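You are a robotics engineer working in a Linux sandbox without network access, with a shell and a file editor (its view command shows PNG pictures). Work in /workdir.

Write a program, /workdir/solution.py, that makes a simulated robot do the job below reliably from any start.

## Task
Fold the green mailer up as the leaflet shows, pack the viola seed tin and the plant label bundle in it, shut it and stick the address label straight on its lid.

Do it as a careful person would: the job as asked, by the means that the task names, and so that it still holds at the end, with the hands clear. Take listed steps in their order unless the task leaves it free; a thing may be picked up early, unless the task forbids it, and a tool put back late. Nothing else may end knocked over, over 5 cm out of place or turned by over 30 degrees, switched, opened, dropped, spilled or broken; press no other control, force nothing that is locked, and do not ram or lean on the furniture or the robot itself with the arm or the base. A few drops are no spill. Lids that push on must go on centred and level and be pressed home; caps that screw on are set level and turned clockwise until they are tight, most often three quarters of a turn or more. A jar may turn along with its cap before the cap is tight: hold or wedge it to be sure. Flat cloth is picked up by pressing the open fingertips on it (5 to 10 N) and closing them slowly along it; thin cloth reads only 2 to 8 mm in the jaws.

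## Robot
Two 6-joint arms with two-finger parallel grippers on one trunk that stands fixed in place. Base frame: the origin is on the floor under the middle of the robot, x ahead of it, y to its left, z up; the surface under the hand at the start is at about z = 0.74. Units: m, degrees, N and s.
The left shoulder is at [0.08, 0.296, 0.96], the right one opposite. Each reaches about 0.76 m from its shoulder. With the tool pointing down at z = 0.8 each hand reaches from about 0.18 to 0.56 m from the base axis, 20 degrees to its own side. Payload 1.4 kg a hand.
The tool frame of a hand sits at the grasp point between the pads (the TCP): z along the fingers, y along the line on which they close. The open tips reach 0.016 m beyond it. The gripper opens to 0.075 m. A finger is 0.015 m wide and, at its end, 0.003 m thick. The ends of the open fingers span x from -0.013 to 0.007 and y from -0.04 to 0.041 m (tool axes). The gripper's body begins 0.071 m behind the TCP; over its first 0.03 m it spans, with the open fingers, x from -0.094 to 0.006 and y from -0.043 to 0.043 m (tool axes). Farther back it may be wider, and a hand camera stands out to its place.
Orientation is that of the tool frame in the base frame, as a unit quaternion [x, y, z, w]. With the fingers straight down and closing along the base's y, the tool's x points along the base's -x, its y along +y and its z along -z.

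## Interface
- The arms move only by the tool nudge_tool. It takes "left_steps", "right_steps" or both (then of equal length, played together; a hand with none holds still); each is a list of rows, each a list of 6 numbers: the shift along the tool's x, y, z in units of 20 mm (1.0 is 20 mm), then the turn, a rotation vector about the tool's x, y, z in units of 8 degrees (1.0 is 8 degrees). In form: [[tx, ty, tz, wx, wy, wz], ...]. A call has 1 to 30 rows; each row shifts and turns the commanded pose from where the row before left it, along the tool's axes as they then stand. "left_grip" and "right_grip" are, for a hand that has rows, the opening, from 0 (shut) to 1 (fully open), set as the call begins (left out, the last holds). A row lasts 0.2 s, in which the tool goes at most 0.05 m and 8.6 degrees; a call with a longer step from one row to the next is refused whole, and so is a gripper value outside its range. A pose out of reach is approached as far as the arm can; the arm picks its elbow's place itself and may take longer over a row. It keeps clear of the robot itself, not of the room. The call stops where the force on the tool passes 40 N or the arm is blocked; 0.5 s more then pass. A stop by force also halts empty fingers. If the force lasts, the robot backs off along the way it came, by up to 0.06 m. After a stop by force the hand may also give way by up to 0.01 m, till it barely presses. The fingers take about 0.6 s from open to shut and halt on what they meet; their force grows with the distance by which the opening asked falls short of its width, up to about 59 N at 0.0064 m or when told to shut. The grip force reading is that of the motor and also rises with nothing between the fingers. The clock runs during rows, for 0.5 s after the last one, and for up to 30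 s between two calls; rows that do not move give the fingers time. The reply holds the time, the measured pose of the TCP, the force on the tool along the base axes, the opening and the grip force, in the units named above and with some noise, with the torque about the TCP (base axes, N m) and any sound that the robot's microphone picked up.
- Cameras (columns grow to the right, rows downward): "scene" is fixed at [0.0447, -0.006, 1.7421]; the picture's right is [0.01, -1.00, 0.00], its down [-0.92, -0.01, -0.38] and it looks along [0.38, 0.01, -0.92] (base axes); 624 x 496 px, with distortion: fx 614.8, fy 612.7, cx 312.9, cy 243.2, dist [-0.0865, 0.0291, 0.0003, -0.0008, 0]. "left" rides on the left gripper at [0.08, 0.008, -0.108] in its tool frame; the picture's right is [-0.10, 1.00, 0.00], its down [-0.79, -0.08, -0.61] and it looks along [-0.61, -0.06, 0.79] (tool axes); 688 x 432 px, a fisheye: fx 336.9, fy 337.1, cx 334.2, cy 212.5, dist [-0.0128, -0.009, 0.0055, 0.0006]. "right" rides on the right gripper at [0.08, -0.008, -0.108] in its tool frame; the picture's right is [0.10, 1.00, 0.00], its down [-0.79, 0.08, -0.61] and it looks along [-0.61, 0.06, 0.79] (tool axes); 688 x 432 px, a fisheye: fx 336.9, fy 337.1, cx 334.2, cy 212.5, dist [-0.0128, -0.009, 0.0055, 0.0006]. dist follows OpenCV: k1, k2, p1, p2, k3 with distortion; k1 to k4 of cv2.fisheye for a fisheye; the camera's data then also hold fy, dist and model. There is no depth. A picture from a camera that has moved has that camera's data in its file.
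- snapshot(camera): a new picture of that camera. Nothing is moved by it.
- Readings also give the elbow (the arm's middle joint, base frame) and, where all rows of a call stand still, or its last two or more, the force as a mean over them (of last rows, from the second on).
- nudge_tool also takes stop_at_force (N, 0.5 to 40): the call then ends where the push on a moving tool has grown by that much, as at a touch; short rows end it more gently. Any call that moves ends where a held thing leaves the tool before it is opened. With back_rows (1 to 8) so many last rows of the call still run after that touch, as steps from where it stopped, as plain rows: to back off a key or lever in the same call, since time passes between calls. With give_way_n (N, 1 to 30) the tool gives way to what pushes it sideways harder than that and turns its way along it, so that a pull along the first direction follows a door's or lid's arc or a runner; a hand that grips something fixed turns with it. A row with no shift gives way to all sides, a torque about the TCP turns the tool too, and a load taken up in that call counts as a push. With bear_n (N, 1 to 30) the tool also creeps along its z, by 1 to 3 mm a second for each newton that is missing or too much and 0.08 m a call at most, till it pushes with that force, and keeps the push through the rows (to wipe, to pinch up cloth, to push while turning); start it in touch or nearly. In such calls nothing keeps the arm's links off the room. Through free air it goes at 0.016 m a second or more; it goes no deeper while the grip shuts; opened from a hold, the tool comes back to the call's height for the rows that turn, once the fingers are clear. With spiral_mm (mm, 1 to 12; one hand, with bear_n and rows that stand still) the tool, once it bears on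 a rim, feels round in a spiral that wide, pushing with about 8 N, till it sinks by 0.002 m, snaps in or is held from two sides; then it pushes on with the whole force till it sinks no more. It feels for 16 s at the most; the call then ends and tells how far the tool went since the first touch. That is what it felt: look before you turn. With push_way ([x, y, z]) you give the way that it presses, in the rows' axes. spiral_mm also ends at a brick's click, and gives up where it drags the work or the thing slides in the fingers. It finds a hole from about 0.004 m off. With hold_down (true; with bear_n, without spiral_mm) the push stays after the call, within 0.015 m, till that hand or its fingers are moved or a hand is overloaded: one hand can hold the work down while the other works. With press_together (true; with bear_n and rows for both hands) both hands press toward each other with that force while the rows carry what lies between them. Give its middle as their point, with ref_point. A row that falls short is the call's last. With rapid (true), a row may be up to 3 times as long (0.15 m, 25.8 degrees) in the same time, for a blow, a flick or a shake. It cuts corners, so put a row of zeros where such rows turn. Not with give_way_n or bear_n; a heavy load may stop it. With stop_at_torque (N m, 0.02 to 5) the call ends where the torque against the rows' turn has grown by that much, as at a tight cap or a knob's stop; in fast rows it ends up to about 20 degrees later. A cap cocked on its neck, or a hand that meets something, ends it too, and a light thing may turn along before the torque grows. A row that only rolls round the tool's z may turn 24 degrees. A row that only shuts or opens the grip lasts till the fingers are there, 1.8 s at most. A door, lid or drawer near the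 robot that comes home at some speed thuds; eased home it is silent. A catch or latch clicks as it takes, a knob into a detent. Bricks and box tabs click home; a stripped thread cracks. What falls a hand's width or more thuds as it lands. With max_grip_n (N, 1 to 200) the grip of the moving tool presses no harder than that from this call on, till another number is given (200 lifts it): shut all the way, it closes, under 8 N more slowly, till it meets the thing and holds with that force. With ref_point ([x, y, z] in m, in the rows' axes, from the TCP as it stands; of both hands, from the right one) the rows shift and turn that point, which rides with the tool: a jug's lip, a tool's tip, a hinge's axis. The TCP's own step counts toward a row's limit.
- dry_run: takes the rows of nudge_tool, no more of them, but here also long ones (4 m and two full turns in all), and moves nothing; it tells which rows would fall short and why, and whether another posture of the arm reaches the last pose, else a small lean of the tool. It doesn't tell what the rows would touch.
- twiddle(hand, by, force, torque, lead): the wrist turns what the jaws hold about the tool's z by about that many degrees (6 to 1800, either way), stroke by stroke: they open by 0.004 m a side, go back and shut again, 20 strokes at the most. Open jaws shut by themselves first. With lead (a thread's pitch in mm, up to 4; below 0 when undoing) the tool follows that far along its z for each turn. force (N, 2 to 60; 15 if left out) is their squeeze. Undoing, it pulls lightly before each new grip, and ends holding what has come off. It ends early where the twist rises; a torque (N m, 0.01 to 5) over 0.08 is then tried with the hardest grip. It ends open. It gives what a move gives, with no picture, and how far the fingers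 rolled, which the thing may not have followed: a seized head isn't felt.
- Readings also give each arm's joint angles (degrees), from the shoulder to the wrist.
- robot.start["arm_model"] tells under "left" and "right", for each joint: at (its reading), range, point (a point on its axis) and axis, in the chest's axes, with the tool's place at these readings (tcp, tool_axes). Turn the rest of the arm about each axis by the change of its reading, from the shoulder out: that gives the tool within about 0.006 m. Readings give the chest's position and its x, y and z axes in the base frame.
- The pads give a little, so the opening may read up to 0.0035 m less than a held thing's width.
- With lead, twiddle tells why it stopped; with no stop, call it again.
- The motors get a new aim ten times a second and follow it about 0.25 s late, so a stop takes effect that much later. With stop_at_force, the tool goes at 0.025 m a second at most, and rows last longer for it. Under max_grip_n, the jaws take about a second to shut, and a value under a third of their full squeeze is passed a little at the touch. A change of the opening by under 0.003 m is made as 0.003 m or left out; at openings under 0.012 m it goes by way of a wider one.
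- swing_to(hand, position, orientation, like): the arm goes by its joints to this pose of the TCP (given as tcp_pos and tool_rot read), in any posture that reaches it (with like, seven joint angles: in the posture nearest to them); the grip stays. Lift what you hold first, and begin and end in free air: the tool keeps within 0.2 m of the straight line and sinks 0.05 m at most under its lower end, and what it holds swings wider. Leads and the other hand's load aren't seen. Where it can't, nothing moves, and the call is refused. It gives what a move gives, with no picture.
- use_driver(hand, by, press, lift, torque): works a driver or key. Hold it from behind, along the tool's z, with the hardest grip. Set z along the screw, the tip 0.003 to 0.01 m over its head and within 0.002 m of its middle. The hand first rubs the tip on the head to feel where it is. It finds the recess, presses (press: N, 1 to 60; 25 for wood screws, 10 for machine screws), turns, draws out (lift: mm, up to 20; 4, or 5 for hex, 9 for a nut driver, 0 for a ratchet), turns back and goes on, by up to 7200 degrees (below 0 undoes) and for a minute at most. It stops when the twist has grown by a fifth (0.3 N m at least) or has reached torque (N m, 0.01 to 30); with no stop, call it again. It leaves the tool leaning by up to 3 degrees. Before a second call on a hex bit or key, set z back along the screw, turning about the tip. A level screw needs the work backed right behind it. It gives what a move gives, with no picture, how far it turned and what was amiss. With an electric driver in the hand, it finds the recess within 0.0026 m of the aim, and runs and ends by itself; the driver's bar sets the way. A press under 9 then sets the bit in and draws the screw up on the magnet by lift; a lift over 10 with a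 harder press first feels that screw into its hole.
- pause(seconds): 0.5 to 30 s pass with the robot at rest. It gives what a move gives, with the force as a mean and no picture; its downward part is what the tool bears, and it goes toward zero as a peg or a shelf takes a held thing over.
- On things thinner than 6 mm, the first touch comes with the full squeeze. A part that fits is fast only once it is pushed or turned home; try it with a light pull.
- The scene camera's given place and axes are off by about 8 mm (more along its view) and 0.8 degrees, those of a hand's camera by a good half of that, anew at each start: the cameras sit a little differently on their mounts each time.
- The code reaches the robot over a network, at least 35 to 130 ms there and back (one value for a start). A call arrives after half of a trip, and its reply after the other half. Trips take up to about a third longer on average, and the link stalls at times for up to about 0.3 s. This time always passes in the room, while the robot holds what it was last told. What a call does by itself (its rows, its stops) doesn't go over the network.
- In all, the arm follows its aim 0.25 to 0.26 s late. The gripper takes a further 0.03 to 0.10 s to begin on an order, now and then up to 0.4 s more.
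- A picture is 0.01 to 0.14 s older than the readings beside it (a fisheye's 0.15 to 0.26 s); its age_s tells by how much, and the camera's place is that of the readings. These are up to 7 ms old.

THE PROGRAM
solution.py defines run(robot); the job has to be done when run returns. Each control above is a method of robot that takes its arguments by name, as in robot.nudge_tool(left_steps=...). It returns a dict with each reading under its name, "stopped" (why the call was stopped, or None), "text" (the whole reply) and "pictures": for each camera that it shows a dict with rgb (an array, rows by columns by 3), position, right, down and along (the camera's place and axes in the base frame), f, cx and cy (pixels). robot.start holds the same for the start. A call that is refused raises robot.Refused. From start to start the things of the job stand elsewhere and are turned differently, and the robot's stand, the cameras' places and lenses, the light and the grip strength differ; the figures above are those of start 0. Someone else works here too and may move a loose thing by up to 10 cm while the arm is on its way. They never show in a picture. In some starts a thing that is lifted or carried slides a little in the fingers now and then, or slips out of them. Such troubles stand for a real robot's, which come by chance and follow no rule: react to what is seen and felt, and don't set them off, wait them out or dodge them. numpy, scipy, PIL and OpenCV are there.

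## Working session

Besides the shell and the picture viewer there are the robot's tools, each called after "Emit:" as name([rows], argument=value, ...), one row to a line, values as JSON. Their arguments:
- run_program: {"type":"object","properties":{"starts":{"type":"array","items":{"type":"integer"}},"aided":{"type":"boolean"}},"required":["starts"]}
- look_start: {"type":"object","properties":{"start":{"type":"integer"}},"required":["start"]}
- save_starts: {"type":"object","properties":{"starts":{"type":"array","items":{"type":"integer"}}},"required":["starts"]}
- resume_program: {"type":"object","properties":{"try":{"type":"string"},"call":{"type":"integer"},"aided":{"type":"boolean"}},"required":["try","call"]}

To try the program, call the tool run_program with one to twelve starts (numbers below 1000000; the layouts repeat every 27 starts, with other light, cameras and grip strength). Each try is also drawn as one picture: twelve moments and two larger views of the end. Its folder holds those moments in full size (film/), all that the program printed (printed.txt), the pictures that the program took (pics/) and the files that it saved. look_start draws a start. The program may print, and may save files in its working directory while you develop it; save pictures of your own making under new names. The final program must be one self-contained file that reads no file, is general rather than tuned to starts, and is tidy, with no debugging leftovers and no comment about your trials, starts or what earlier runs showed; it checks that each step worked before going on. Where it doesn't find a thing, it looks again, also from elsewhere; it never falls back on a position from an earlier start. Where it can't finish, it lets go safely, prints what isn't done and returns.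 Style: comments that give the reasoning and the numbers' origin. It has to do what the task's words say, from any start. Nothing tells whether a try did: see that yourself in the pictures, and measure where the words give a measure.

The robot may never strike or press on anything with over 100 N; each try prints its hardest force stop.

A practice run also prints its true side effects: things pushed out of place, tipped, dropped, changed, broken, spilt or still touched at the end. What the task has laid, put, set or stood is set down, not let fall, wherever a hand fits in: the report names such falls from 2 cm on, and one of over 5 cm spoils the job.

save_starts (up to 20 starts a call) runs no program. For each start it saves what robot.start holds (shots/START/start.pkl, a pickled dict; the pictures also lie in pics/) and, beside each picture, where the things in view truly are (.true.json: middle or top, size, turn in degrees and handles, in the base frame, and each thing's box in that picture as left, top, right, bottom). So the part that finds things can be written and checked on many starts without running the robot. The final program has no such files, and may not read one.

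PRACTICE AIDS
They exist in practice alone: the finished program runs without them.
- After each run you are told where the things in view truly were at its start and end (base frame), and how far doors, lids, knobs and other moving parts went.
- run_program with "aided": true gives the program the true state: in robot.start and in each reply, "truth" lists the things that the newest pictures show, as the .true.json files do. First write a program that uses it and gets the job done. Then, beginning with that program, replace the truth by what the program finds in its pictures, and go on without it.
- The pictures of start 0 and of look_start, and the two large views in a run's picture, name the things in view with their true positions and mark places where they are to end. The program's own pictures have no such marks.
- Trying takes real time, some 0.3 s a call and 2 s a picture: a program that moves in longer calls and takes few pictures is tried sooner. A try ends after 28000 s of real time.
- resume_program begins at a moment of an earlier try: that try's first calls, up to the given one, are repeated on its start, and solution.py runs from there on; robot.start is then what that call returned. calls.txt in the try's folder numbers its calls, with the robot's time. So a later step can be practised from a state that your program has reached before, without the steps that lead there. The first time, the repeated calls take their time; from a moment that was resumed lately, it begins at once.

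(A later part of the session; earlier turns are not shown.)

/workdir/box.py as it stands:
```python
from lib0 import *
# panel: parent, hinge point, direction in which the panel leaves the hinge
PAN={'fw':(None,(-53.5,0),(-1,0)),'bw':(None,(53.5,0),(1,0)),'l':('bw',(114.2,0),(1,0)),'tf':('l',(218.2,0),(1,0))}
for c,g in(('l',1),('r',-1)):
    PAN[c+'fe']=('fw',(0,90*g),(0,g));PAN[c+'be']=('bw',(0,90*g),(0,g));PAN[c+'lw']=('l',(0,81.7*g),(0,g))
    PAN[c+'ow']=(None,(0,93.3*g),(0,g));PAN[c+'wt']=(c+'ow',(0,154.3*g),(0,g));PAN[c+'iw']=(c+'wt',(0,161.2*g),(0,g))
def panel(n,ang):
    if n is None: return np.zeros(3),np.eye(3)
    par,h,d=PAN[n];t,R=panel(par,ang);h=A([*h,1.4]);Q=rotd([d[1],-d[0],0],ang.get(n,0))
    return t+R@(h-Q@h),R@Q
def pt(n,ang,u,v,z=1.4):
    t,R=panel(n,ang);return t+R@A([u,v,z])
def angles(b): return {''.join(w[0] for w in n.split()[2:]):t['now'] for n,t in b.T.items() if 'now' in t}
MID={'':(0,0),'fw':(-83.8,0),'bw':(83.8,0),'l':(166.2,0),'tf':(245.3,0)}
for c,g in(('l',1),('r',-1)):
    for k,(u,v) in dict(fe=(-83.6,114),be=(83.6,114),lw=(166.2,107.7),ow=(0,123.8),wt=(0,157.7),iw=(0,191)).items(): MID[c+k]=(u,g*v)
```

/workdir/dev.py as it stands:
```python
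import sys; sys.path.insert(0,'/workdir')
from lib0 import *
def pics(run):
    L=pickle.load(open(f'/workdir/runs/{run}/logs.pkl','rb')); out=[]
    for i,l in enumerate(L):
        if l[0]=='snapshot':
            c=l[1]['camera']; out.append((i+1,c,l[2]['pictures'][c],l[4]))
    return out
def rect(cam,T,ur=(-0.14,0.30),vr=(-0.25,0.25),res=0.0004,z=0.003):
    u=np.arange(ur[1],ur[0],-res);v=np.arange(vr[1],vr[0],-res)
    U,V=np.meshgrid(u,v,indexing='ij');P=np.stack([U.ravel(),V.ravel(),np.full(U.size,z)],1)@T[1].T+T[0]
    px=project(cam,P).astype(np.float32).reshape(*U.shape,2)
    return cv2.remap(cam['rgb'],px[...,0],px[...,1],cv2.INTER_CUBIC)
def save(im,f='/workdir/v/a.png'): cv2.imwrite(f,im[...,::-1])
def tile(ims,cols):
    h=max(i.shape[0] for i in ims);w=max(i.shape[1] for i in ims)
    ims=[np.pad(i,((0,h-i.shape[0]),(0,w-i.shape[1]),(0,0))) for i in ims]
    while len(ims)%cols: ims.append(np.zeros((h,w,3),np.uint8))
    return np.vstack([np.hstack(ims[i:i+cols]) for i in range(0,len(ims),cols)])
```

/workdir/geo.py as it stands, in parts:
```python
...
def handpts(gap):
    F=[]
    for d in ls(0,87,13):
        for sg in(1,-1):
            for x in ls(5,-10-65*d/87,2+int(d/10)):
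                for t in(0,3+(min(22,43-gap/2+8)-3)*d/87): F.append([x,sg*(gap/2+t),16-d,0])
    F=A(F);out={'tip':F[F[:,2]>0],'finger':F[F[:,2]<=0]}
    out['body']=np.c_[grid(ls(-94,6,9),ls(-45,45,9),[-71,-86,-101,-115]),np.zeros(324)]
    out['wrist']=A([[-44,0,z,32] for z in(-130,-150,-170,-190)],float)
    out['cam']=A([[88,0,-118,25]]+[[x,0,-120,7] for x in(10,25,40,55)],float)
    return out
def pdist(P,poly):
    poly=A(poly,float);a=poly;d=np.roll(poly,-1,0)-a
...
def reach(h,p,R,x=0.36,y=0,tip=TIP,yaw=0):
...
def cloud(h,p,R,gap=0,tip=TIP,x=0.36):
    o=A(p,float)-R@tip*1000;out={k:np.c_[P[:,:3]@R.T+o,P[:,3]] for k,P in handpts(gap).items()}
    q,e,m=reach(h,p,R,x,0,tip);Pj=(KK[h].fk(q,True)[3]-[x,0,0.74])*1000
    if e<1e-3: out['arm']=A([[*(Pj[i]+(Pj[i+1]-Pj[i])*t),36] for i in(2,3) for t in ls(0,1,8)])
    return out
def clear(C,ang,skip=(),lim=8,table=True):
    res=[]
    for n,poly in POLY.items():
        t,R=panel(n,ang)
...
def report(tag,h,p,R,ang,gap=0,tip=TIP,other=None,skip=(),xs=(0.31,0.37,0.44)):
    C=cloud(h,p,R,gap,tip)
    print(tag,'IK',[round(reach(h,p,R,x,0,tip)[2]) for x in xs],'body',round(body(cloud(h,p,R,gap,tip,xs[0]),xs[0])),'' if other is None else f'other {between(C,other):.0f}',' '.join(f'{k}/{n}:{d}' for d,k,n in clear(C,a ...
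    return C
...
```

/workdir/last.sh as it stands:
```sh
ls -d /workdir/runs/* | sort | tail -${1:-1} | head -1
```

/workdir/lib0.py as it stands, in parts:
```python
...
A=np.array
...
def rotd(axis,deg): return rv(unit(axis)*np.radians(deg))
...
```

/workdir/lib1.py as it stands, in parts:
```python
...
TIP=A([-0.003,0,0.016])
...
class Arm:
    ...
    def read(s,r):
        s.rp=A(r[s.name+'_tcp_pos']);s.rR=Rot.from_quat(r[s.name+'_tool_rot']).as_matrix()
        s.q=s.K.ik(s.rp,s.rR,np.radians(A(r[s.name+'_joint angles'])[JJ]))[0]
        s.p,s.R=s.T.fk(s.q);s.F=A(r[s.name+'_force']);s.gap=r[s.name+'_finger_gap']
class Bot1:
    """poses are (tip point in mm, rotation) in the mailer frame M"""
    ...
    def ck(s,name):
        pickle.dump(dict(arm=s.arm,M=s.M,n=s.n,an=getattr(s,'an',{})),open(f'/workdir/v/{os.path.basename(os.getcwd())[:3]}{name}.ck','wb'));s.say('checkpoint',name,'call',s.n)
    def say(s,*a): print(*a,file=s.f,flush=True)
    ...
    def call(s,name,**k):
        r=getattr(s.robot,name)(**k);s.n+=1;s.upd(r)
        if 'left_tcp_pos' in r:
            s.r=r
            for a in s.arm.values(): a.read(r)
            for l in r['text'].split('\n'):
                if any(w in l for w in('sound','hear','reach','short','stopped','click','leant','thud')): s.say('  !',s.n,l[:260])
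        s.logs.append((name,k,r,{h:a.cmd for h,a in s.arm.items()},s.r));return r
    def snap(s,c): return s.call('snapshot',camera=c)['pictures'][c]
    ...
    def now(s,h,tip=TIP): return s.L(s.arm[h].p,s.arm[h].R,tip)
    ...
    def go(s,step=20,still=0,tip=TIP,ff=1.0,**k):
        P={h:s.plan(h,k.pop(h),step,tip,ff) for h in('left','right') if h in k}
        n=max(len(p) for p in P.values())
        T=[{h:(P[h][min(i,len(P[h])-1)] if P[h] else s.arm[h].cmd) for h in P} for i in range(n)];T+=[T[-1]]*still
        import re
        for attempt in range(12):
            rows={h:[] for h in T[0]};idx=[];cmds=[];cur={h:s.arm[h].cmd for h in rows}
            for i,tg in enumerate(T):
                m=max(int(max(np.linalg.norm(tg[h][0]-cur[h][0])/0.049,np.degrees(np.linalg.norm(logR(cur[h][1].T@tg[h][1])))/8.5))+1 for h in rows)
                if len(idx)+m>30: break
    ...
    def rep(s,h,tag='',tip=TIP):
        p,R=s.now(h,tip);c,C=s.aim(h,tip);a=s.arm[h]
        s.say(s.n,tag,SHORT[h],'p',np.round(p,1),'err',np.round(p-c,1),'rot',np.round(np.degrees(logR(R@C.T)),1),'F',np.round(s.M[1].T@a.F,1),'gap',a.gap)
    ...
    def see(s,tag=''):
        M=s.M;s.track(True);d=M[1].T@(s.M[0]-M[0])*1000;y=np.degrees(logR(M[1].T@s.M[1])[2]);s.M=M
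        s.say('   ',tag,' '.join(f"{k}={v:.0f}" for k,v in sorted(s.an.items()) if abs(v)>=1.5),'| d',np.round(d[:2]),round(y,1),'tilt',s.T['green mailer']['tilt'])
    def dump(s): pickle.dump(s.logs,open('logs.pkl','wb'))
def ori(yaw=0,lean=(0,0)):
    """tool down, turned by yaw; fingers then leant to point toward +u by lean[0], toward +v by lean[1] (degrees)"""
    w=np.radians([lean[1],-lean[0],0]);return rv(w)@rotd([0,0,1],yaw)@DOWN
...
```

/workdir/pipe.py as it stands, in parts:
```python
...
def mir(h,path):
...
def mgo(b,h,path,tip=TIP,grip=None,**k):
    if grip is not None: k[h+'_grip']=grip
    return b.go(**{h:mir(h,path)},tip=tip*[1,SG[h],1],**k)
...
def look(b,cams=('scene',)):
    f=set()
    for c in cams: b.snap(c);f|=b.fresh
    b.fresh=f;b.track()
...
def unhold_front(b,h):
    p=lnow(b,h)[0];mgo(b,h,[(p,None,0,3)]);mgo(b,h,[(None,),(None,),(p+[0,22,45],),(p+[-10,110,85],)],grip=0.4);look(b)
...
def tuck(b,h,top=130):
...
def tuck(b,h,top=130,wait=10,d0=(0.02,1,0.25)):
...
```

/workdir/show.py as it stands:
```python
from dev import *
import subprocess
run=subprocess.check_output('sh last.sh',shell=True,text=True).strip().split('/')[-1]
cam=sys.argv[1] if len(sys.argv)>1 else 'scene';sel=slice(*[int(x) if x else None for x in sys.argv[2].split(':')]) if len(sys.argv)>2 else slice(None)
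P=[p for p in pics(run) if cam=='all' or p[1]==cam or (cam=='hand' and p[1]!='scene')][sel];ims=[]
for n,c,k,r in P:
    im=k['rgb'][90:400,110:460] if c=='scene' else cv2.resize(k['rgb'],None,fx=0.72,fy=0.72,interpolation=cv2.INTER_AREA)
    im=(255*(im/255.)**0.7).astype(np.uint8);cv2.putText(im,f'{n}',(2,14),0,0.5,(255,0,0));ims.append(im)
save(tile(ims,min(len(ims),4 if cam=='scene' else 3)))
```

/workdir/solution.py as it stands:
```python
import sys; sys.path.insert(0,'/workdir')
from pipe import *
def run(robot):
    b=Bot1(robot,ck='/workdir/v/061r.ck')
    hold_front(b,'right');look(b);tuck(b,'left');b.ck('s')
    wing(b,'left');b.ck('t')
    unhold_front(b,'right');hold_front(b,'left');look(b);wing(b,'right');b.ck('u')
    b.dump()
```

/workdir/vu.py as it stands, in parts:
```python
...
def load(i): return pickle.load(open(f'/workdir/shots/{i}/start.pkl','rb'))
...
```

Emit:
resume_program(try="061_start18", call=191, aided=true)

```text
start 18: the program ran to its end; ended at 586 s after 35 calls; force stops 0; side effects: sp box front is still touched; picture: runs/063_start18/film.png
truly, at the start (base frame, m): green mailer middle [0.361, 0.026, 0.741], turned -80.0 degrees; viola seed tin middle [0.336, 0.333, 0.748], turned -84.0 degrees; green mailer inside top [0.365, 0.027, 0.743], turned -80.0 degrees; plant label bundle middle [0.573, 0.271, 0.748], turned 88.0 degrees; address label middle [0.583, -0.3, 0.815], turned -84.0 degrees; green mailer left inner wall middle [0.327, 0.214, 0.741], turned to 0.0 degrees (shut 90.0, open 0.0); green mailer left wall top middle [0.333, 0.182, 0.741], turned to 0.0 degrees (shut 90.0, open 0.0); green mailer left outer wall middle [0.339, 0.148, 0.741], turned to -0.0 degrees (shut 90.0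, open 0.0); green mailer left front ear middle [0.259, 0.123, 0.741], turned to -0.0 degrees (shut 90.0, open 0.0); green mailer left back ear middle [0.422, 0.152, 0.741], turned to 0.0 degrees (shut 90.0, open 0.0); green mailer right front ear middle [0.3, -0.1, 0.741], turned to -0.0 degrees (shut 90.0, open 0.0); green mailer front wall middle [0.278, 0.011, 0.741], turned to 0.0 degrees (shut 90.0, open 0.0); green mailer right outer wall middle [0.383, -0.096, 0.741], turned to -0.0 degrees (shut 90.0, open 0.0); green mailer right wall top middle [0.389, -0.129, 0.741], turned to 0.0 degrees (shut 90.0, open 0.0); green mailer right inner wall middle [0.395, -0.162, 0.741], turned to 0.0 degrees (shut 90.0, open 0.0); green mailer left lid wing middle [0.506, 0.158, 0.741], turned to 0.0 degrees (shut 90.0, open 0.0)
truly, at the end (base frame, m): green mailer middle [0.389, 0.003, 0.742], turned -87.0 degrees; viola seed tin middle [0.336, 0.333, 0.748], turned -84.0 degrees; green mailer inside top [0.393, 0.003, 0.743], turned -87.0 degrees; plant label bundle middle [0.573, 0.271, 0.748], turned 88.0 degrees; address label middle [0.583, -0.3, 0.815], turned -84.0 degrees; green mailer left inner wall middle [0.384, 0.089, 0.773], turned to 94.8 degrees (shut 90.0, open 0.0); green mailer left wall top middle [0.384, 0.093, 0.803], turned to 84.5 degrees (shut 90.0, open 0.0); green mailer left outer wall middle [0.384, 0.096, 0.772], turned to 89.6 degrees (shut 90.0, open 0.0); green mailer front wall middle [0.336, -0.001, 0.772], turned to 89.8 degrees (shut 90.0, open 0.0); green mailer left back ear middle [0.414, 0.094, 0.771], turned to 89.5 degrees (shut 90.0, open 0.0); green mailer left lid wing middle [0.415, 0.084, 0.854], turned to 95.0 degrees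 (shut 90.0, open 0.0); green mailer right lid wing middle [0.424, -0.075, 0.854], turned to 97.1 degrees (shut 90.0, open 0.0); green mailer back wall middle [0.443, 0.006, 0.772], turned to 89.2 degrees (shut 90.0, open 0.0); green mailer right wall top middle [0.395, -0.087, 0.803], turned to 83.5 degrees (shut 90.0, open 0.0); green mailer lid middle [0.442, 0.006, 0.855], turned to 2.5 degrees (shut 90.0, open 0.0); green mailer right outer wall middle [0.395, -0.091, 0.772], turned to 89.6 degrees (shut 90.0, open 0.0)
truly, parts that move: green mailer left inner wall turns from 90 (shut) to 0 (open) degrees: 0 at the start, 0 to 94.9 on the way, 94.8 at the end; green mailer left wall top turns from 90 (shut) to 0 (open) degrees: 0 at the start, 0 to 84.5 on the way, 84.5 at the end; green mailer left outer wall turns from 90 (shut) to 0 (open) degrees: -0 at the start, -0 to 89.6 on the way, 89.6 at the end; green mailer left front ear turns from 90 (shut) to 0 (open) degrees: -0 at the start, -0 to -0 on the way, -0 at the end; green mailer left back ear turns from 90 (shut) to 0 (open) degrees: 0 at the start, 0 to 89.5 on the way, 89.5 at the end; green mailer right front ear turns from 90 (shut) to 0 (open) degrees: -0 at the start, -0 to -0 on the way, -0 at the end; green mailer front wall turns from 90 (shut) to 0 (open) degrees: 0 at the start, 0 to 91.3 on the way, 89.8 at the end; green mailer right outer wall turns from 90 (shut) to 0 (open) degrees: -0 at the start, -0 to 89.6 on the way, 89.6 at the end
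```

```bash
cd /workdir; cat $(sh last.sh)/log.txt | sed -E 's/ (lbe|lfe|liw|low|lwt|rbe|rfe|riw|row|rwt)[=~][0-9]+//g'
```

```text
194 holdf R p [-55.3 -53.   29.1] err [-1.3 -3.  -5.9] rot [-1.   0.3 -0.5] F [ 1.4 -0.2 18.2] gap 0.0024
   track [387.7  -0.9   3.1] res 3.4 bw=89 fw=90 l=5 llw=-2
[  0.36  31.58 109.25  34.24  16.02  92.56]
  unreachable left [ 44.  55. 199.] 0.0049 [  7.  30. 117.   2.  18. 117.]
  unreachable left [ 44.  55. 199.] 0.0231 [  9.  31. 119.  -5.  19. 117.]
  ! 198 the right forearm leant on something, up to 5 N
198 tuck L p [ 39.7  54.5 195.2] err [-4.  -0.5 -3.4] rot [ 0.2 -5.1 -1.2] F [-0.3 -0.9  1. ] gap 0.0031
     bw=90 fw=90 l=4 llw=-2 tf=8 | d [-0.  0.] 0.2 tilt 0
  unreachable left [ 40.  55. 198.] 0.0111 [  9.  31. 119.  -5.  19. 117.]
  ! 199 the right forearm leant on something, up to 7 N
199 tuck L p [ 16.8  52.9 171.2] err [ 0.8 -2.1 -3.9] rot [1.1 3.5 1.1] F [-2.3 -1.9  1. ] gap 0.0061
     bw=90 fw=90 l=10 llw=-2 tf=60 | d [ 7. -3.] -4.9 tilt 0
[ 10.4   31.77 116.73  -5.08  20.57  61.6 ]
201 tuck L p [ 11.9  54.6 144.2] err [-11.9  -0.4   1.2] rot [-0.1  4.3 -0.4] F [-1.6 -1.1  0.1] gap 0.0048
     bw=91 fw=91 l=9 llw=-6 tf=117 | d [ 5. -0.] -3.9 tilt 4
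[ 11.83  29.56 118.59  -7.16  19.39   3.4 ]
   track [388.6   3.    3.5] res 3.5 bw=90 fw=90 l=5 llw=3 tf=70
checkpoint s call 207
209 wing L p [  3.2  84.2 113.1] err [-8.7 -9.7  2.6] rot [-1.3  0.7 -1.7] F [ 2.1  0.8 -0.5] gap 0.0
     bw=91 fw=90 l=6 llw=88 tf=70 | d [-1.  0.] -0.0 tilt 1
210 wing L p [ 44.6  48.1 120.4] err [11.3  1.4  7. ] rot [-0.1 -1.8  1.6] F [-2.8  1.6 -0.4] gap 0.0
     bw=88 fw=89 l=-2 llw=157 tf=70 | d [0. 0.] 0.1 tilt 0
   track [389.2   3.1   3.3] res 3.4 bw=89 fw=89 l=2 llw=95 tf~70
checkpoint t call 213
   track [388.8   3.2   3.2] res 3.3 bw~89 fw=89 l~3 llw=95 tf=70
219 holdf L p [-53.8  53.2  29.9] err [ 0.2  3.2 -5.1] rot [ 0.6 -0.1  0.3] F [-1.4  1.1 18. ] gap 0.0027
   track [388.9   3.1   3.2] res 3.4 bw=89 fw=90 l=3 llw=95 tf~70
222 wing R p [  7.8 -85.5 115. ] err [-6.1  8.4  2.9] rot [1.6 1.4 1.4] F [ 1.8 -1.8 -0.9] gap 0.0
     bw=90 fw=91 l=6 llw=95 rlw=89 tf=70 | d [-1. -1.] -0.1 tilt 1
223 wing R p [ 43.1 -48.2 118.2] err [ 9.3 -1.6  4.6] rot [-0.3 -1.2 -1.3] F [-2.5 -1.1  0.3] gap 0.0
     bw=88 fw=90 llw=95 rlw=160 tf=70 | d [-0. -1.] 0.0 tilt 0
   track [389.8   2.6   3.4] res 3.0 bw=89 fw=90 l=2 llw=95 rlw=97 tf~70
checkpoint u call 226
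```

```bash
cd /workdir; python show.py scene; python - <<'E'
import pickle
L=pickle.load(open('/workdir/runs/063_start18/logs.pkl','rb'))
for n,k,r,c,_ in L[5:9]: print(n,r['text'][-600:],'\n')
E
```

```text
nudge_tool 
left_grip_force: 0.0
left_joint angles: [9.3, 30.8, 0.0, 119.0, -5.0, 19.1, 117.5]
left_elbow: [0.2129, 0.2751, 1.187]
right_tcp_pos: [0.3317, -0.0647, 0.7871]
right_tool_rot: [0.693, -0.685, -0.171, -0.147]
right_force: [-0.1, 0.0, 16.9]
right_wrist_torque: [-0.03, 0.0, -0.06]
right_finger_gap: 0.0024
right_grip_force: 35.7
right_joint angles: [36.1, 26.4, 0.0, 119.4, 19.8, 68.1, -51.7]
right_elbow: [0.1712, -0.2191, 1.1959]
left joints allow a turn about the tool's z of: [240.0, 0.0]
chest position: [-0.0003, -0.0, 0.96]
chest axes: [[1.0, 0.0, 0.0002], [0.0, 1.0, 0.0], [-0.0002, 0.0, 1.0]] 

nudge_tool 4]
left_elbow: [0.214, 0.275, 1.1861]
right_tcp_pos: [0.3318, -0.0647, 0.787]
right_tool_rot: [0.693, -0.685, -0.17, -0.147]
right_force: [0.8, -0.4, 16.9]
right_mean force: [0.5, -0.51, 17.32]
right_wrist_torque: [-0.06, 0.03, -0.05]
right_finger_gap: 0.0024
right_grip_force: 35.5
right_joint angles: [36.1, 26.4, 0.0, 119.5, 19.7, 68.1, -51.7]
right_elbow: [0.171, -0.219, 1.197]
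left joints allow a turn about the tool's z of: [240.0, 0.0]
the right forearm leant on something, up to 5 N
chest position: [-0.0003, -0.0, 0.96]
chest axes: [[1.0, 0.0, 0.0002], [0.0, 1.0, 0.0], [-0.0002, 0.0, 1.0]] 

nudge_tool  31.7, 0.0, 116.5, -4.6, 20.6, 61.3]
left_elbow: [0.2159, 0.271, 1.184]
right_tcp_pos: [0.3336, -0.0631, 0.7871]
right_tool_rot: [-0.676, 0.701, 0.169, 0.152]
right_force: [-0.8, 0.6, 15.0]
right_wrist_torque: [0.01, -0.02, -0.61]
right_finger_gap: 0.0027
right_grip_force: 37.1
right_joint angles: [36.1, 26.4, 0.0, 119.5, 18.6, 68.5, -48.8]
right_elbow: [0.171, -0.2191, 1.1959]
left joints allow a turn about the tool's z of: [180.0, -60.0]
the right forearm leant on something, up to 7 N
chest position: [-0.0003, -0.0, 0.96]
chest axes: [[1.0, 0.0, 0.0002], [0.0, 1.0, 0.0], [-0.0002, 0.0, 1.0]] 

snapshot taken 
```

View /workdir/v/a.png

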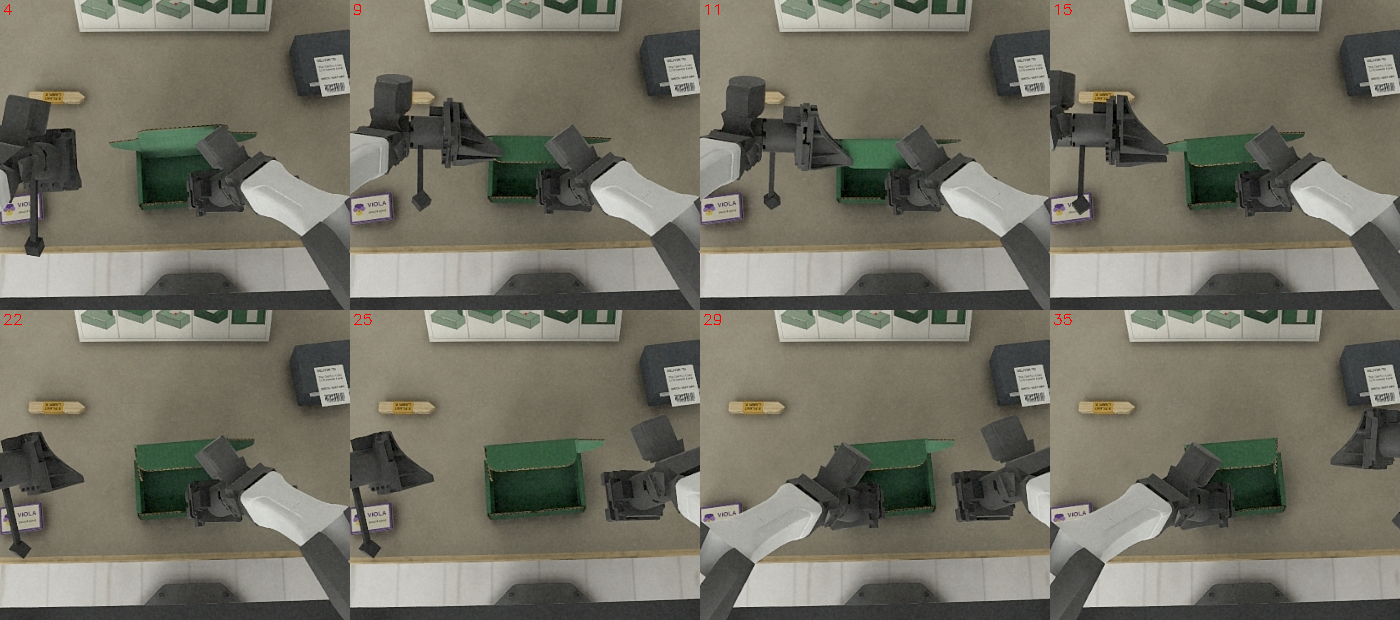

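```bash
cd /workdir
python - <<'E'
import re
s=open('geo.py').read()
s=s.replace("    return out\ndef clear","""    if e<1e-3:
        ax=KK[h].fk(q,True)[2][3:,4];J0=KK[h].fk(KK[h].ik(A([.35,.3 if h=='left' else -.3,.8]),DOWN)[0],True)[2][3:,4]
        out['motor']=A([[*(Pj[4]+ax*np.sign(J0[0])*t),30] for t in (30,50,70)])
    return out
def clear""")
open('geo.py','w').write(s)
E
cat > g15.py <<'E'
from geo import *
T=dict(fw=89,bw=89,lfe=90,rfe=90,lbe=90,rbe=90,low=90,row=90,lwt=90,rwt=90,liw=90,riw=90,l=4,llw=95,rlw=95)
xs=(0.36,0.39,0.42)
print(KK['left'].pt,KK['left'].ax,KK['left'].p0,KK['left'].R0,np.degrees(KK['left'].q0))
for t in(0,70): report('holdf','left',[-54,50,30],ori(-90,(0,-25)),dict(T,tf=t,llw=0,rlw=0),3,skip=['fw'],xs=xs)
def V(lam,sg,flip): return rotd([0,1,0],-lam)@rotd([1,0,0],-sg)@rotd([0,0,1],-90*flip)@DOWN
for sg in(20,35,50):
 for flip in(1,-1):
  for l,t,lam in((2,70,-25),(40,100,-5),(72,115,25)):
    an=dict(T,l=l,tf=t);R=V(lam,sg,flip);tip=TIP+[0,0.02*np.sign(-R[0,1]),0]
    p=pt('tf',an,243,15,-1);report(f'{sg} {flip} {l} {np.round(np.degrees(reach("left",p,R,0.39,0,tip)[0]))} cam{np.round(R[:,0],1)}','left',p,R,an,40,tip,skip=['tf','l'],xs=xs)
E
python g15.py
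```

```text
[[0.06 0.3  0.92]
 [0.08 0.3  0.96]
 [0.11 0.29 1.22]
 [0.36 0.24 1.2 ]
 [0.4  0.23 1.12]
 [0.36 0.24 1.09]] [[ 0.    0.   -1.  ]
 [ 0.21  0.98  0.  ]
 [ 0.21  0.98  0.  ]
 [ 0.21  0.98  0.  ]
 [ 0.98 -0.21  0.  ]
 [-0.01 -0.    1.  ]] [0.32 0.24 0.96] [[-1.    0.    0.01]
 [ 0.    1.    0.  ]
 [-0.01  0.   -1.  ]] [ 11.85   7.51 102.16  70.08  90.19  11.7 ]
holdf IK [49, 56, 63] body 151  motor/tf:0
holdf IK [49, 56, 63] body 151  body/tf:5
20 1 2 [ 30.  71.   9.  88.  60. -59.] cam[-0.1  0.9 -0.3] IK [-133, -84, -74] body 276  
20 1 40 [ 38.  34.  82.  55.  71. -50.] cam[-0.   0.9 -0.3] IK [37, 33, 29] body 205  
20 1 72 [ 49.  20. 122.   6.  94. -47.] cam[ 0.1  0.9 -0.3] IK [48, 53, 58] body 121  
20 -1 2 [ 22.  62.  33.  88.  62. 113.] cam[ 0.1 -0.9  0.3] IK [-4, -66, -131] body 276  
20 -1 40 [ 29.  28.  99.  47.  70. 118.] cam[ 0.  -0.9  0.3] IK [-18, -10, -2] body 201  
20 -1 72 [ 38.  16. 136.  -4.  88. 118.] cam[-0.1 -0.9  0.3] IK [-32, -20, -10] body 130  
35 1 2 [ 25.  66.  21.  88.  48. -59.] cam[-0.2  0.8 -0.5] IK [5, -17, -87] body 223  
35 1 40 [ 32.  27.  97.  39.  59. -51.] cam[-0.   0.8 -0.6] IK [53, 49, 45] body 203  
35 1 72 [ 43.  16. 134. -11.  79. -51.] cam[ 0.2  0.8 -0.5] IK [36, 41, 47] body 120  
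35 -1 2 [ 19.  49.  63.  79.  49. 113.] cam[ 0.2 -0.8  0.5] IK [4, 5, 0] body 241  
35 -1 40 [ 24.  26. 110.  32.  56. 118.] cam[ 0.  -0.8  0.6] IK [-12, -3, 1] body 198  
35 -1 72 [ 30.  21. 142. -21.  71. 118.] cam[-0.2 -0.8  0.5] IK [-13, -3, 1] body 135  
50 1 2 [ 21.  49.  59.  70.  36. -56.] cam[-0.3  0.6 -0.7] IK [26, 18, 7] body 241  
50 1 40 [ 27.  23. 110.  22.  45. -50.] cam[-0.1  0.6 -0.8] IK [44, 43, 42] body 200  
50 1 72 [ 35.  18. 142. -28.  62. -54.] cam[ 0.3  0.6 -0.7] IK [27, 33, 39] body 110  
50 -1 2 [ 16.  44.  81.  60.  36. 115.] cam[ 0.3 -0.6  0.7] IK [1, 3, 4] body 247  
50 -1 40 [ 20.  28. 119.  15.  42. 118.] cam[ 0.1 -0.6  0.8] IK [-17, -8, 0] body 195  finger/llw:1
50 -1 72 [ 24.  31. 143. -37.  54. 117.] cam[-0.3 -0.6  0.7] IK [-5, 1, 3] body 140  finger/fw:1 finger/llw:2 finger/low:2 finger/lfe:4 finger/liw:5 finger/lwt:5 tip/fw:6
```

```bash
cd /workdir; cat >> pipe.py <<'E'
def Vr(lam,sg=50): return rotd([0,1,0],-lam)@rotd([1,0,0],-sg)@rotd([0,0,1],-90)@DOWN
def shut(b,h):
    sy=np.sign(-Vr(0)[0,1]);Fr=lambda g:A([0.004,sy*g/2000,0.014]);Re=lambda g:A([0.004,-sy*g/2000,0.014])
    def P(l,t,lam,F=0,up=1.5,r=25,Fu=0):
        return pt('tf',dict(bw=90,l=l,tf=t),218.2+r,0,-up),Vr(lam),A([Fu,0,-F])
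    l0,t0=b.an['l'],b.an['tf'];g=52
    def st(tag,T): b.rep(h,tag,T*[1,SG[h],1]);b.snap('scene');b.see()
    p=P(l0,t0,-22)[0]
    mgo(b,h,[([0,170,220],Vr(-10)),(p+[5,20,40],Vr(-22)),P(l0,t0,-22,0,6)],Fr(g),grip=g/75,max_grip_n=200,still=1);st('over',Fr(g))
    mgo(b,h,[P(l0+2,90,-22,5,Fu=-1)+(4,),P(10,100,-20,7,Fu=-2)+(2,),P(20,100,-15,6,Fu=-1)+(2,),P(30,98,-10,5)+(2,),P(40,95,-5,4)+(2,)],Fr(g),still=1);st('40',Fr(g))
    g=30
    mgo(b,h,[P(46,112,8,4)+(3,),P(52,118,18,3.5)+(2,)],Fr(g),grip=g/75,still=2);st('fork',Fr(g))
    mgo(b,h,[P(62,118,26,3.5)+(3,),P(72,115,30,3.5)+(3,)],Fr(g),still=1);st('in',Fr(g));b.ck('v')
    g=56;Q=lambda l,F,up=1.5:(pt('l',dict(bw=90,l=l),218.2-25,0,-up),Vr(14,45),A([0,0,-F]))
    mgo(b,h,[Q(72,3)+(2,)],Re(g),grip=g/75,still=1);st('open',Re(g))
    for F in (5,9,14):
        mgo(b,h,[Q(90,F)+(4,)],Re(g),still=1);st(F,Re(g))
    b.call('pause',seconds=10)
    mgo(b,h,[Q(90,0),Q(90,0,60),([-30,200,150],)],Re(g));look(b);b.call('pause',seconds=10);look(b)
E
cat > exp/e50.py <<'E'
import sys; sys.path.insert(0,'/workdir')
from pipe import *
def run(robot):
    b=Bot1(robot,ck='/workdir/v/063u.ck')
    unhold_front(b,'left');b.ck('u');shut(b,'right');b.ck('w')
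    b.dump()
E
cp exp/e50.py solution.py
cat > lg.sh <<'E'
cat $(sh last.sh)/log.txt | sed -E 's/ (lbe|lfe|liw|low|lwt|rbe|rfe|riw|row|rwt)[=~][0-9]+//g'
E
```

```text
(no output)
```

Emit:
resume_program(try="063_start18", call=226, aided=true)

```text
start 18: the program ran to its end; ended at 636 s after 24 calls; force stops 0; side effects: none; picture: runs/064_start18/film.png
truly, at the start (base frame, m): green mailer middle [0.361, 0.026, 0.741], turned -80.0 degrees; viola seed tin middle [0.336, 0.333, 0.748], turned -84.0 degrees; green mailer inside top [0.365, 0.027, 0.743], turned -80.0 degrees; plant label bundle middle [0.573, 0.271, 0.748], turned 88.0 degrees; address label middle [0.583, -0.3, 0.815], turned -84.0 degrees; green mailer left inner wall middle [0.327, 0.214, 0.741], turned to 0.0 degrees (shut 90.0, open 0.0); green mailer left wall top middle [0.333, 0.182, 0.741], turned to 0.0 degrees (shut 90.0, open 0.0); green mailer left outer wall middle [0.339, 0.148, 0.741], turned to -0.0 degrees (shut 90.0, open 0.0); green mailer left front ear middle [0.259, 0.123, 0.741], turned to -0.0 degrees (shut 90.0, open 0.0); green mailer left back ear middle [0.422, 0.152, 0.741], turned to 0.0 degrees (shut 90.0, open 0.0); green mailer right front ear middle [0.3, -0.1, 0.741], turned to -0.0 degrees (shut 90.0, open 0.0); green mailer front wall middle [0.278, 0.011, 0.741], turned to 0.0 degrees (shut 90.0, open 0.0); green mailer right outer wall middle [0.383, -0.096, 0.741], turned to -0.0 degrees (shut 90.0, open 0.0); green mailer right wall top middle [0.389, -0.129, 0.741], turned to 0.0 degrees (shut 90.0, open 0.0); green mailer right inner wall middle [0.395, -0.162, 0.741], turned to 0.0 degrees (shut 90.0, open 0.0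); green mailer left lid wing middle [0.506, 0.158, 0.741], turned to 0.0 degrees (shut 90.0, open 0.0)
truly, at the end (base frame, m): green mailer middle [0.396, 0.003, 0.741], turned -86.0 degrees; viola seed tin middle [0.336, 0.333, 0.748], turned -84.0 degrees; green mailer inside top [0.4, 0.003, 0.743], turned -86.0 degrees; plant label bundle middle [0.573, 0.271, 0.748], turned 88.0 degrees; address label middle [0.583, -0.3, 0.815], turned -84.0 degrees; green mailer left lid wing middle [0.388, 0.082, 0.814], turned to 94.9 degrees (shut 90.0, open 0.0); green mailer left wall top middle [0.39, 0.093, 0.803], turned to 84.5 degrees (shut 90.0, open 0.0); green mailer left outer wall middle [0.39, 0.096, 0.772], turned to 89.6 degrees (shut 90.0, open 0.0); green mailer left inner wall middle [0.391, 0.089, 0.773], turned to 94.8 degrees (shut 90.0, open 0.0); green mailer right wall top middle [0.402, -0.087, 0.803], turned to 83.5 degrees (shut 90.0, open 0.0); green mailer right lid wing middle [0.398, -0.077, 0.814], turned to 96.9 degrees (shut 90.0, open 0.0); green mailer tuck flap middle [0.339, -0.001, 0.852], turned to 56.1 degrees (shut 90.0, open 0.0); green mailer right outer wall middle [0.403, -0.091, 0.772], turned to 89.6 degrees (shut 90.0, open 0.0); green mailer right inner wall middle [0.402, -0.084, 0.773], turned to 95.7 degrees (shut 90.0, open 0.0); green mailer right back ear middle [0.432, -0.085, 0.77], turned to 89.5 degrees (shut 90.0, open 0.0); green mailer lid middle [0.406, 0.003, 0.832], turned to 53.6 degrees (shut 90.0, open 0.0)
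truly, parts that move: green mailer left inner wall turns from 90 (shut) to 0 (open) degrees: 0 at the start, 0 to 94.9 on the way, 94.8 at the end; green mailer left wall top turns from 90 (shut) to 0 (open) degrees: 0 at the start, 0 to 84.5 on the way, 84.5 at the end; green mailer left outer wall turns from 90 (shut) to 0 (open) degrees: -0 at the start, -0 to 89.6 on the way, 89.6 at the end; green mailer left front ear turns from 90 (shut) to 0 (open) degrees: -0 at the start, -0 to -0 on the way, -0 at the end; green mailer left back ear turns from 90 (shut) to 0 (open) degrees: 0 at the start, 0 to 0 on the way, 0 at the end; green mailer right front ear turns from 90 (shut) to 0 (open) degrees: -0 at the start, -0 to -0 on the way, -0 at the end; green mailer front wall turns from 90 (shut) to 0 (open) degrees: 0 at the start, 0 to 91.3 on the way, 91.3 at the end; green mailer right outer wall turns from 90 (shut) to 0 (open) degrees: -0 at the start, -0 to 89.6 on the way, 89.6 at the end
```

```bash
cd /workdir; sh lg.sh
```

```text
   track [389.1   3.5   3.1] res 2.7 bw~89 fw~90 l=3 llw=95 rlw=97 tf=70
checkpoint u call 229
230 over R p [ 27.6  -0.3 181. ] err [ 0.3 -0.3  0.3] rot [ 0.1  0.3 -0.2] F [3.1 1.1 0.4] gap 0.0524
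     bw=89 fw=90 l=3 llw=95 rlw=97 tf=70 | d [0. 0.] 0.0 tilt 0
232 40 R p [-39.8  -2.4 117.7] err [-6.8 -2.4 -8.4] rot [-1.   1.6  0.1] F [1.2 0.6 3.5] gap 0.0524
     bw=91 fw=90 l=55 llw=95 rlw=97 tf=76 | d [ 0. -0.] -0.0 tilt 0
234 fork R p [-43.3  -3.8  91.3] err [ -7.6  -3.8 -10.7] rot [-1.3  1.8 -0.4] F [2.  1.1 1.4] gap 0.0303
     bw=91 fw=90 l=64 llw=95 rlw=97 tf=76 | d [13. -1.] 0.0 tilt 0
236 in R p [-49.2  -3.9  62.3] err [-4.  -3.9 -6.7] rot [-0.9  0.7 -0.5] F [1.4 0.1 2. ] gap 0.0303
     bw=91 fw=90 l=79 llw=95 rlw=97 tf=72 | d [13. -1.] 0.1 tilt 0
checkpoint v call 237
238 open R p [-23.5  -4.3  82.2] err [-2.8 -4.3 -7.1] rot [-0.7  1.  -0.7] F [0.1 0.2 1. ] gap 0.0564
     bw=91 fw=90 l=77 llw=95 rlw=97 tf=70 | d [11. -1.] 0.5 tilt 0
240 5 R p [-20.3   2.4  66.7] err [5.2 2.4 1.7] rot [ 0.8 -1.  -0.7] F [-0.6 -1.   6.4] gap 0.0564
     bw=91 fw=91 l=85 llw=95 rlw=97 tf=58 | d [11. -1.] 0.6 tilt 0
242 9 R p [-21.4   1.7  64.2] err [ 4.1  1.7 -0.8] rot [ 0.7 -1.1 -0.9] F [-0.3 -0.2  9.9] gap 0.0568
     bw=91 fw=91 l=86 llw=95 rlw=97 tf=54 | d [11. -1.] 0.6 tilt 0
244 14 R p [-22.5   0.4  60.9] err [ 3.   0.4 -4.1] rot [ 1.2 -1.4 -1.2] F [-1.8 -1.3 15.1] gap 0.0568
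     bw=91 fw=91 l=86 llw=95 rlw=97 tf=47 | d [11. -1.] 0.6 tilt 0
   track [396.4   2.6   3.8] res 2.4 bw~91 fw~91 l=54 llw=95 rlw=97 tf=56
   track [396.4   2.6   3.8] res 2.4 bw~91 fw~91 l=54 llw=95 rlw=97 tf=56
checkpoint w call 250
```

```bash
cd /workdir; cat >> pipe.py <<'E'
def lower_lid(b,h,to=58):
    T=A([0.003,0,0.015]);l0,t0=b.an['l'],b.an['tf']
    def P(l,lam,F=0,up=1,Fu=0): return pt('tf',dict(bw=90,l=l,tf=t0+5*(F>0)),218.2+14,0,-up),Vr(lam),A([Fu,0,-F])
    mgo(b,h,[([0,170,220],Vr(-10)),P(l0,-10,0,35),P(l0,-10,0,6)],T,grip=0,max_grip_n=200)
    mgo(b,h,[P(l0+2,-10,5,Fu=-1)+(4,),P(10,-10,6,Fu=-2)+(2,),P(20,-5,5,Fu=-1)+(2,),P(35,0,3.5)+(3,),P(to,0,2.5)+(4,)],T,still=1);b.rep(h,'lower',T);b.see()
    mgo(b,h,[P(40,0,0),P(25,0,0),P(25,0,0,30),([-30,170,170],)],T);look(b)
def shut(b,h):
    o=OTH[h];sg=28
    Rb=rotd([0,0,1],-16)@Vr(0,52);Tb=A([0.003,0,0.015])
    mgo(b,o,[([60,200,150],Rb),([85,120,70],),([75,8,38],),([57,8,38],None,None,3)],Tb,grip=0,max_grip_n=200)
    sy=np.sign(-Vr(0)[0,1]);g=45;Fr=A([0.004,sy*g/2000,0.014]);Re=A([0.004,-sy*g/2000,0.014])
    def P(l,t,lam,N=0,Ft=0,up=1.5,r=40):
        an=dict(bw=90,l=l,tf=t);R=panel('tf',an)[1]
        return pt('tf',an,218.2+r,0,-up),Vr(lam,sg),N*R[:,2]+Ft*R[:,0]
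    def both(W,T=Fr,**k):
        B=[(None,None,[-max(0,w[2][0]),0,0],w[3]) for w in W]
        b.go(**{h:mir(h,W)},tip=T*[1,SG[h],1],**k) if 0 else None
        b.tips={h:T*[1,SG[h],1],o:Tb};b.go(**{h:mir(h,W),o:B},**k);b.tips=None
    l0,t0=b.an['l'],b.an['tf']
    def st(tag,T=Fr): b.rep(h,tag,T*[1,SG[h],1]);b.rep(o,'',Tb);b.snap('scene');b.see()
    mgo(b,h,[P(l0,t0,40,up=40),P(l0,t0,40,up=6)],Fr,grip=g/75)
    both([P(l0+3,t0+5,40,.5)+(2,),P(l0+8,90,40,2.2)+(3,),P(46,110,40,4.5)+(3,),P(50,120,40,5.5)+(2,)],still=1);st('bent')
    both([P(60,120,36,5.5,1.5)+(3,),P(69,117,30,5.5,2.5,r=38)+(3,)],still=1);st('in');b.ck('v')
    Q=lambda l,F,up=1.5,r=58:(pt('l',dict(bw=90,l=l),114.2+r+10,0,-up),Vr(14,sg),A([0,0,-F]))
    both([Q(72,4)+(3,)],Re,still=1);st('top',Re)
    for F in (6,10,16):
        both([Q(90,F)+(4,)],Re,still=1);st(F,Re)
    b.call('pause',seconds=10)
    mgo(b,o,[([75,8,38],),([85,120,70],),([30,200,150],)],Tb)
    mgo(b,h,[Q(90,0),Q(90,0,60),([-30,200,150],)],Re);look(b);b.call('pause',seconds=10);look(b)
E
sed -i "s/P={h:s.plan(h,k.pop(h),step,tip,ff) for h in/P={h:s.plan(h,k.pop(h),step,(getattr(s,'tips',None) or {}).get(h,tip),ff) for h in/" lib1.py
cat > exp/e51.py <<'E'
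import sys; sys.path.insert(0,'/workdir')
from pipe import *
def run(robot):
    b=Bot1(robot,ck='/workdir/v/064u.ck')
    lower_lid(b,'right');b.ck('u');shut(b,'right');b.ck('w')
    b.dump()
E
cp exp/e51.py solution.py
```

```text
(no output)
```

Emit:
resume_program(try="064_start18", call=229, aided=true)

```text
start 18: the program ran to its end; ended at 604 s after 4 calls; force stops 0; side effects: none; picture: runs/065_start18/film.png
truly, at the start (base frame, m): green mailer middle [0.361, 0.026, 0.741], turned -80.0 degrees; viola seed tin middle [0.336, 0.333, 0.748], turned -84.0 degrees; green mailer inside top [0.365, 0.027, 0.743], turned -80.0 degrees; plant label bundle middle [0.573, 0.271, 0.748], turned 88.0 degrees; address label middle [0.583, -0.3, 0.815], turned -84.0 degrees; green mailer left inner wall middle [0.327, 0.214, 0.741], turned to 0.0 degrees (shut 90.0, open 0.0); green mailer left wall top middle [0.333, 0.182, 0.741], turned to 0.0 degrees (shut 90.0, open 0.0); green mailer left outer wall middle [0.339, 0.148, 0.741], turned to -0.0 degrees (shut 90.0, open 0.0); green mailer left front ear middle [0.259, 0.123, 0.741], turned to -0.0 degrees (shut 90.0, open 0.0); green mailer left back ear middle [0.422, 0.152, 0.741], turned to 0.0 degrees (shut 90.0, open 0.0); green mailer right front ear middle [0.3, -0.1, 0.741], turned to -0.0 degrees (shut 90.0, open 0.0); green mailer front wall middle [0.278, 0.011, 0.741], turned to 0.0 degrees (shut 90.0, open 0.0); green mailer right outer wall middle [0.383, -0.096, 0.741], turned to -0.0 degrees (shut 90.0, open 0.0); green mailer right wall top middle [0.389, -0.129, 0.741], turned to 0.0 degrees (shut 90.0, open 0.0); green mailer right inner wall middle [0.395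, -0.162, 0.741], turned to 0.0 degrees (shut 90.0, open 0.0); green mailer left lid wing middle [0.506, 0.158, 0.741], turned to 0.0 degrees (shut 90.0, open 0.0)
truly, at the end (base frame, m): green mailer middle [0.294, 0.01, 0.741], turned -106.0 degrees; viola seed tin middle [0.336, 0.333, 0.748], turned -84.0 degrees; green mailer inside top [0.298, 0.009, 0.743], turned -106.0 degrees; plant label bundle middle [0.573, 0.271, 0.748], turned 88.0 degrees; address label middle [0.583, -0.3, 0.815], turned -84.0 degrees; green mailer left lid wing middle [0.34, 0.08, 0.852], turned to 94.8 degrees (shut 90.0, open 0.0); green mailer left wall top middle [0.319, 0.096, 0.803], turned to 84.5 degrees (shut 90.0, open 0.0); green mailer left outer wall middle [0.32, 0.1, 0.772], turned to 89.6 degrees (shut 90.0, open 0.0); green mailer left inner wall middle [0.318, 0.093, 0.773], turned to 94.8 degrees (shut 90.0, open 0.0); green mailer right lid wing middle [0.295, -0.073, 0.852], turned to 96.9 degrees (shut 90.0, open 0.0); green mailer tuck flap middle [0.309, 0.005, 0.912], turned to 69.5 degrees (shut 90.0, open 0.0); green mailer lid middle [0.339, -0.003, 0.854], turned to 4.7 degrees (shut 90.0, open 0.0); green mailer right wall top middle [0.268, -0.077, 0.803], turned to 83.5 degrees (shut 90.0, open 0.0); green mailer right back ear middle [0.296, -0.085, 0.77], turned to 89.5 degrees (shut 90.0, open 0.0); green mailer front wall middle [0.242, 0.025, 0.772], turned to 89.8 degrees (shut 90.0, open 0.0); green mailer right outer wall middle [0.267, -0.08, 0.772], turned to 89.6 degrees (shut 90.0, open 0.0)
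truly, parts that move: green mailer left inner wall turns from 90 (shut) to 0 (open) degrees: 0 at the start, 0 to 94.8 on the way, 94.8 at the end; green mailer left wall top turns from 90 (shut) to 0 (open) degrees: 0 at the start, 0 to 84.5 on the way, 84.5 at the end; green mailer left outer wall turns from 90 (shut) to 0 (open) degrees: -0 at the start, -0 to 89.6 on the way, 89.6 at the end; green mailer left front ear turns from 90 (shut) to 0 (open) degrees: -0 at the start, -0 to -0 on the way, -0 at the end; green mailer left back ear turns from 90 (shut) to 0 (open) degrees: 0 at the start, 0 to 89.5 on the way, 89.5 at the end; green mailer right front ear turns from 90 (shut) to 0 (open) degrees: -0 at the start, -0 to -0 on the way, -0 at the end; green mailer front wall turns from 90 (shut) to 0 (open) degrees: 0 at the start, 0 to 89.8 on the way, 89.8 at the end; green mailer right outer wall turns from 90 (shut) to 0 (open) degrees: -0 at the start, -0 to 89.6 on the way, 89.6 at the end
```

```bash
cd /workdir; sh lg.sh
```

```text
231 lower R p [-42.2  -3.5 113.9] err [ 4.4 -3.5  4.4] rot [-0.6 -0.  -1.5] F [ 0.4 -2.3  6.6] gap 0.0
     bw=91 fw=90 l=11 llw=95 rlw=97 tf=70 | d [-83.   6.] -14.9 tilt 0
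   track [293.8   9.9 -16.4] res 2.3 bw~91 fw=90 l=5 llw=95 rlw=97 tf=70
checkpoint u call 233
  unreachable left [ 60. 200. 150.] 0.0169 [   4.   38.   80.   87.   49. -117.]
```

```bash
cd /workdir; cat >> pipe.py <<'E'
def lower_lid(b,h,to=55):
    T=A([0.004,0,0.015]);l0,t0=b.an['l'],b.an['tf']
    def P(l,t,F=0,up=1,Fu=0): return pt('tf',dict(bw=90,l=l,tf=t),218.2+22,0,-up),Vr(-10+l/4),A([Fu,0,-F])
    mgo(b,h,[([0,170,220],Vr(-10)),P(l0,t0,0,35),P(l0,t0,0,6)],T,grip=0,max_grip_n=200)
    for w in (P(l0,90,5)+(4,),P(l0+4,102,9,Fu=-.5)+(2,),P(15,100,7,Fu=-.5)+(2,),P(25,95,5)+(2,),P(40,88,3.5)+(3,),P(to,82,2.5)+(3,)):
        mgo(b,h,[w],T,still=1);b.snap('scene');b.see();t,R=panel('tf',b.an);b.say(np.round(R.T@(b.now(h,T)[0]-t)-[218.2,0,0],1),b.arm[h].F)
    mgo(b,h,[P(40,t0,0),P(25,t0,0),P(25,t0,0,30),([-30,170,170],)],T);look(b)
E
cp exp/e51.py solution.py
```

```text
(no output)
```

Emit:
resume_program(try="064_start18", call=229, aided=true)

```text
start 18: the program ran to its end; ended at 609 s after 15 calls; force stops 0; side effects: none; picture: runs/066_start18/film.png
truly, at the start (base frame, m): green mailer middle [0.361, 0.026, 0.741], turned -80.0 degrees; viola seed tin middle [0.336, 0.333, 0.748], turned -84.0 degrees; green mailer inside top [0.365, 0.027, 0.743], turned -80.0 degrees; plant label bundle middle [0.573, 0.271, 0.748], turned 88.0 degrees; address label middle [0.583, -0.3, 0.815], turned -84.0 degrees; green mailer left inner wall middle [0.327, 0.214, 0.741], turned to 0.0 degrees (shut 90.0, open 0.0); green mailer left wall top middle [0.333, 0.182, 0.741], turned to 0.0 degrees (shut 90.0, open 0.0); green mailer left outer wall middle [0.339, 0.148, 0.741], turned to -0.0 degrees (shut 90.0, open 0.0); green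 mailer left front ear middle [0.259, 0.123, 0.741], turned to -0.0 degrees (shut 90.0, open 0.0); green mailer left back ear middle [0.422, 0.152, 0.741], turned to 0.0 degrees (shut 90.0, open 0.0); green mailer right front ear middle [0.3, -0.1, 0.741], turned to -0.0 degrees (shut 90.0, open 0.0); green mailer front wall middle [0.278, 0.011, 0.741], turned to 0.0 degrees (shut 90.0, open 0.0); green mailer right outer wall middle [0.383, -0.096, 0.741], turned to -0.0 degrees (shut 90.0, open 0.0); green mailer right wall top middle [0.389, -0.129, 0.741], turned to 0.0 degrees (shut 90.0, open 0.0); green mailer right inner wall middle [0.395, -0.162, 0.741], turned to 0.0 degrees (shut 90.0, open 0.0); green mailer left lid wing middle [0.506, 0.158, 0.741], turned to 0.0 degrees (shut 90.0, open 0.0)
truly, at the end (base frame, m): green mailer middle [0.296, 0.008, 0.741], turned -104.0 degrees; viola seed tin middle [0.336, 0.333, 0.748], turned -84.0 degrees; green mailer inside top [0.299, 0.007, 0.743], turned -104.0 degrees; plant label bundle middle [0.573, 0.271, 0.748], turned 88.0 degrees; address label middle [0.583, -0.3, 0.815], turned -84.0 degrees; green mailer left lid wing middle [0.338, 0.08, 0.852], turned to 94.8 degrees (shut 90.0, open 0.0); green mailer left wall top middle [0.318, 0.096, 0.803], turned to 84.5 degrees (shut 90.0, open 0.0); green mailer left outer wall middle [0.319, 0.099, 0.772], turned to 89.6 degrees (shut 90.0, open 0.0); green mailer left inner wall middle [0.317, 0.092, 0.773], turned to 94.8 degrees (shut 90.0, open 0.0); green mailer right lid wing middle [0.299, -0.075, 0.852], turned to 96.8 degrees (shut 90.0, open 0.0); green mailer tuck flap middle [0.309, 0.005, 0.912], turned to 69.4 degrees (shut 90.0,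 open 0.0); green mailer lid middle [0.34, -0.003, 0.854], turned to 5.4 degrees (shut 90.0, open 0.0); green mailer right wall top middle [0.273, -0.079, 0.803], turned to 83.5 degrees (shut 90.0, open 0.0); green mailer right back ear middle [0.302, -0.086, 0.77], turned to 89.5 degrees (shut 90.0, open 0.0); green mailer front wall middle [0.244, 0.021, 0.772], turned to 89.8 degrees (shut 90.0, open 0.0); green mailer right outer wall middle [0.273, -0.082, 0.772], turned to 89.6 degrees (shut 90.0, open 0.0)
truly, parts that move: green mailer left inner wall turns from 90 (shut) to 0 (open) degrees: 0 at the start, 0 to 94.8 on the way, 94.8 at the end; green mailer left wall top turns from 90 (shut) to 0 (open) degrees: 0 at the start, 0 to 84.5 on the way, 84.5 at the end; green mailer left outer wall turns from 90 (shut) to 0 (open) degrees: -0 at the start, -0 to 89.6 on the way, 89.6 at the end; green mailer left front ear turns from 90 (shut) to 0 (open) degrees: -0 at the start, -0 to -0 on the way, -0 at the end; green mailer left back ear turns from 90 (shut) to 0 (open) degrees: 0 at the start, 0 to 89.5 on the way, 89.5 at the end; green mailer right front ear turns from 90 (shut) to 0 (open) degrees: -0 at the start, -0 to -0 on the way, -0 at the end; green mailer front wall turns from 90 (shut) to 0 (open) degrees: 0 at the start, 0 to 89.8 on the way, 89.8 at the end; green mailer right outer wall turns from 90 (shut) to 0 (open) degrees: -0 at the start, -0 to 89.6 on the way, 89.6 at the end
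```

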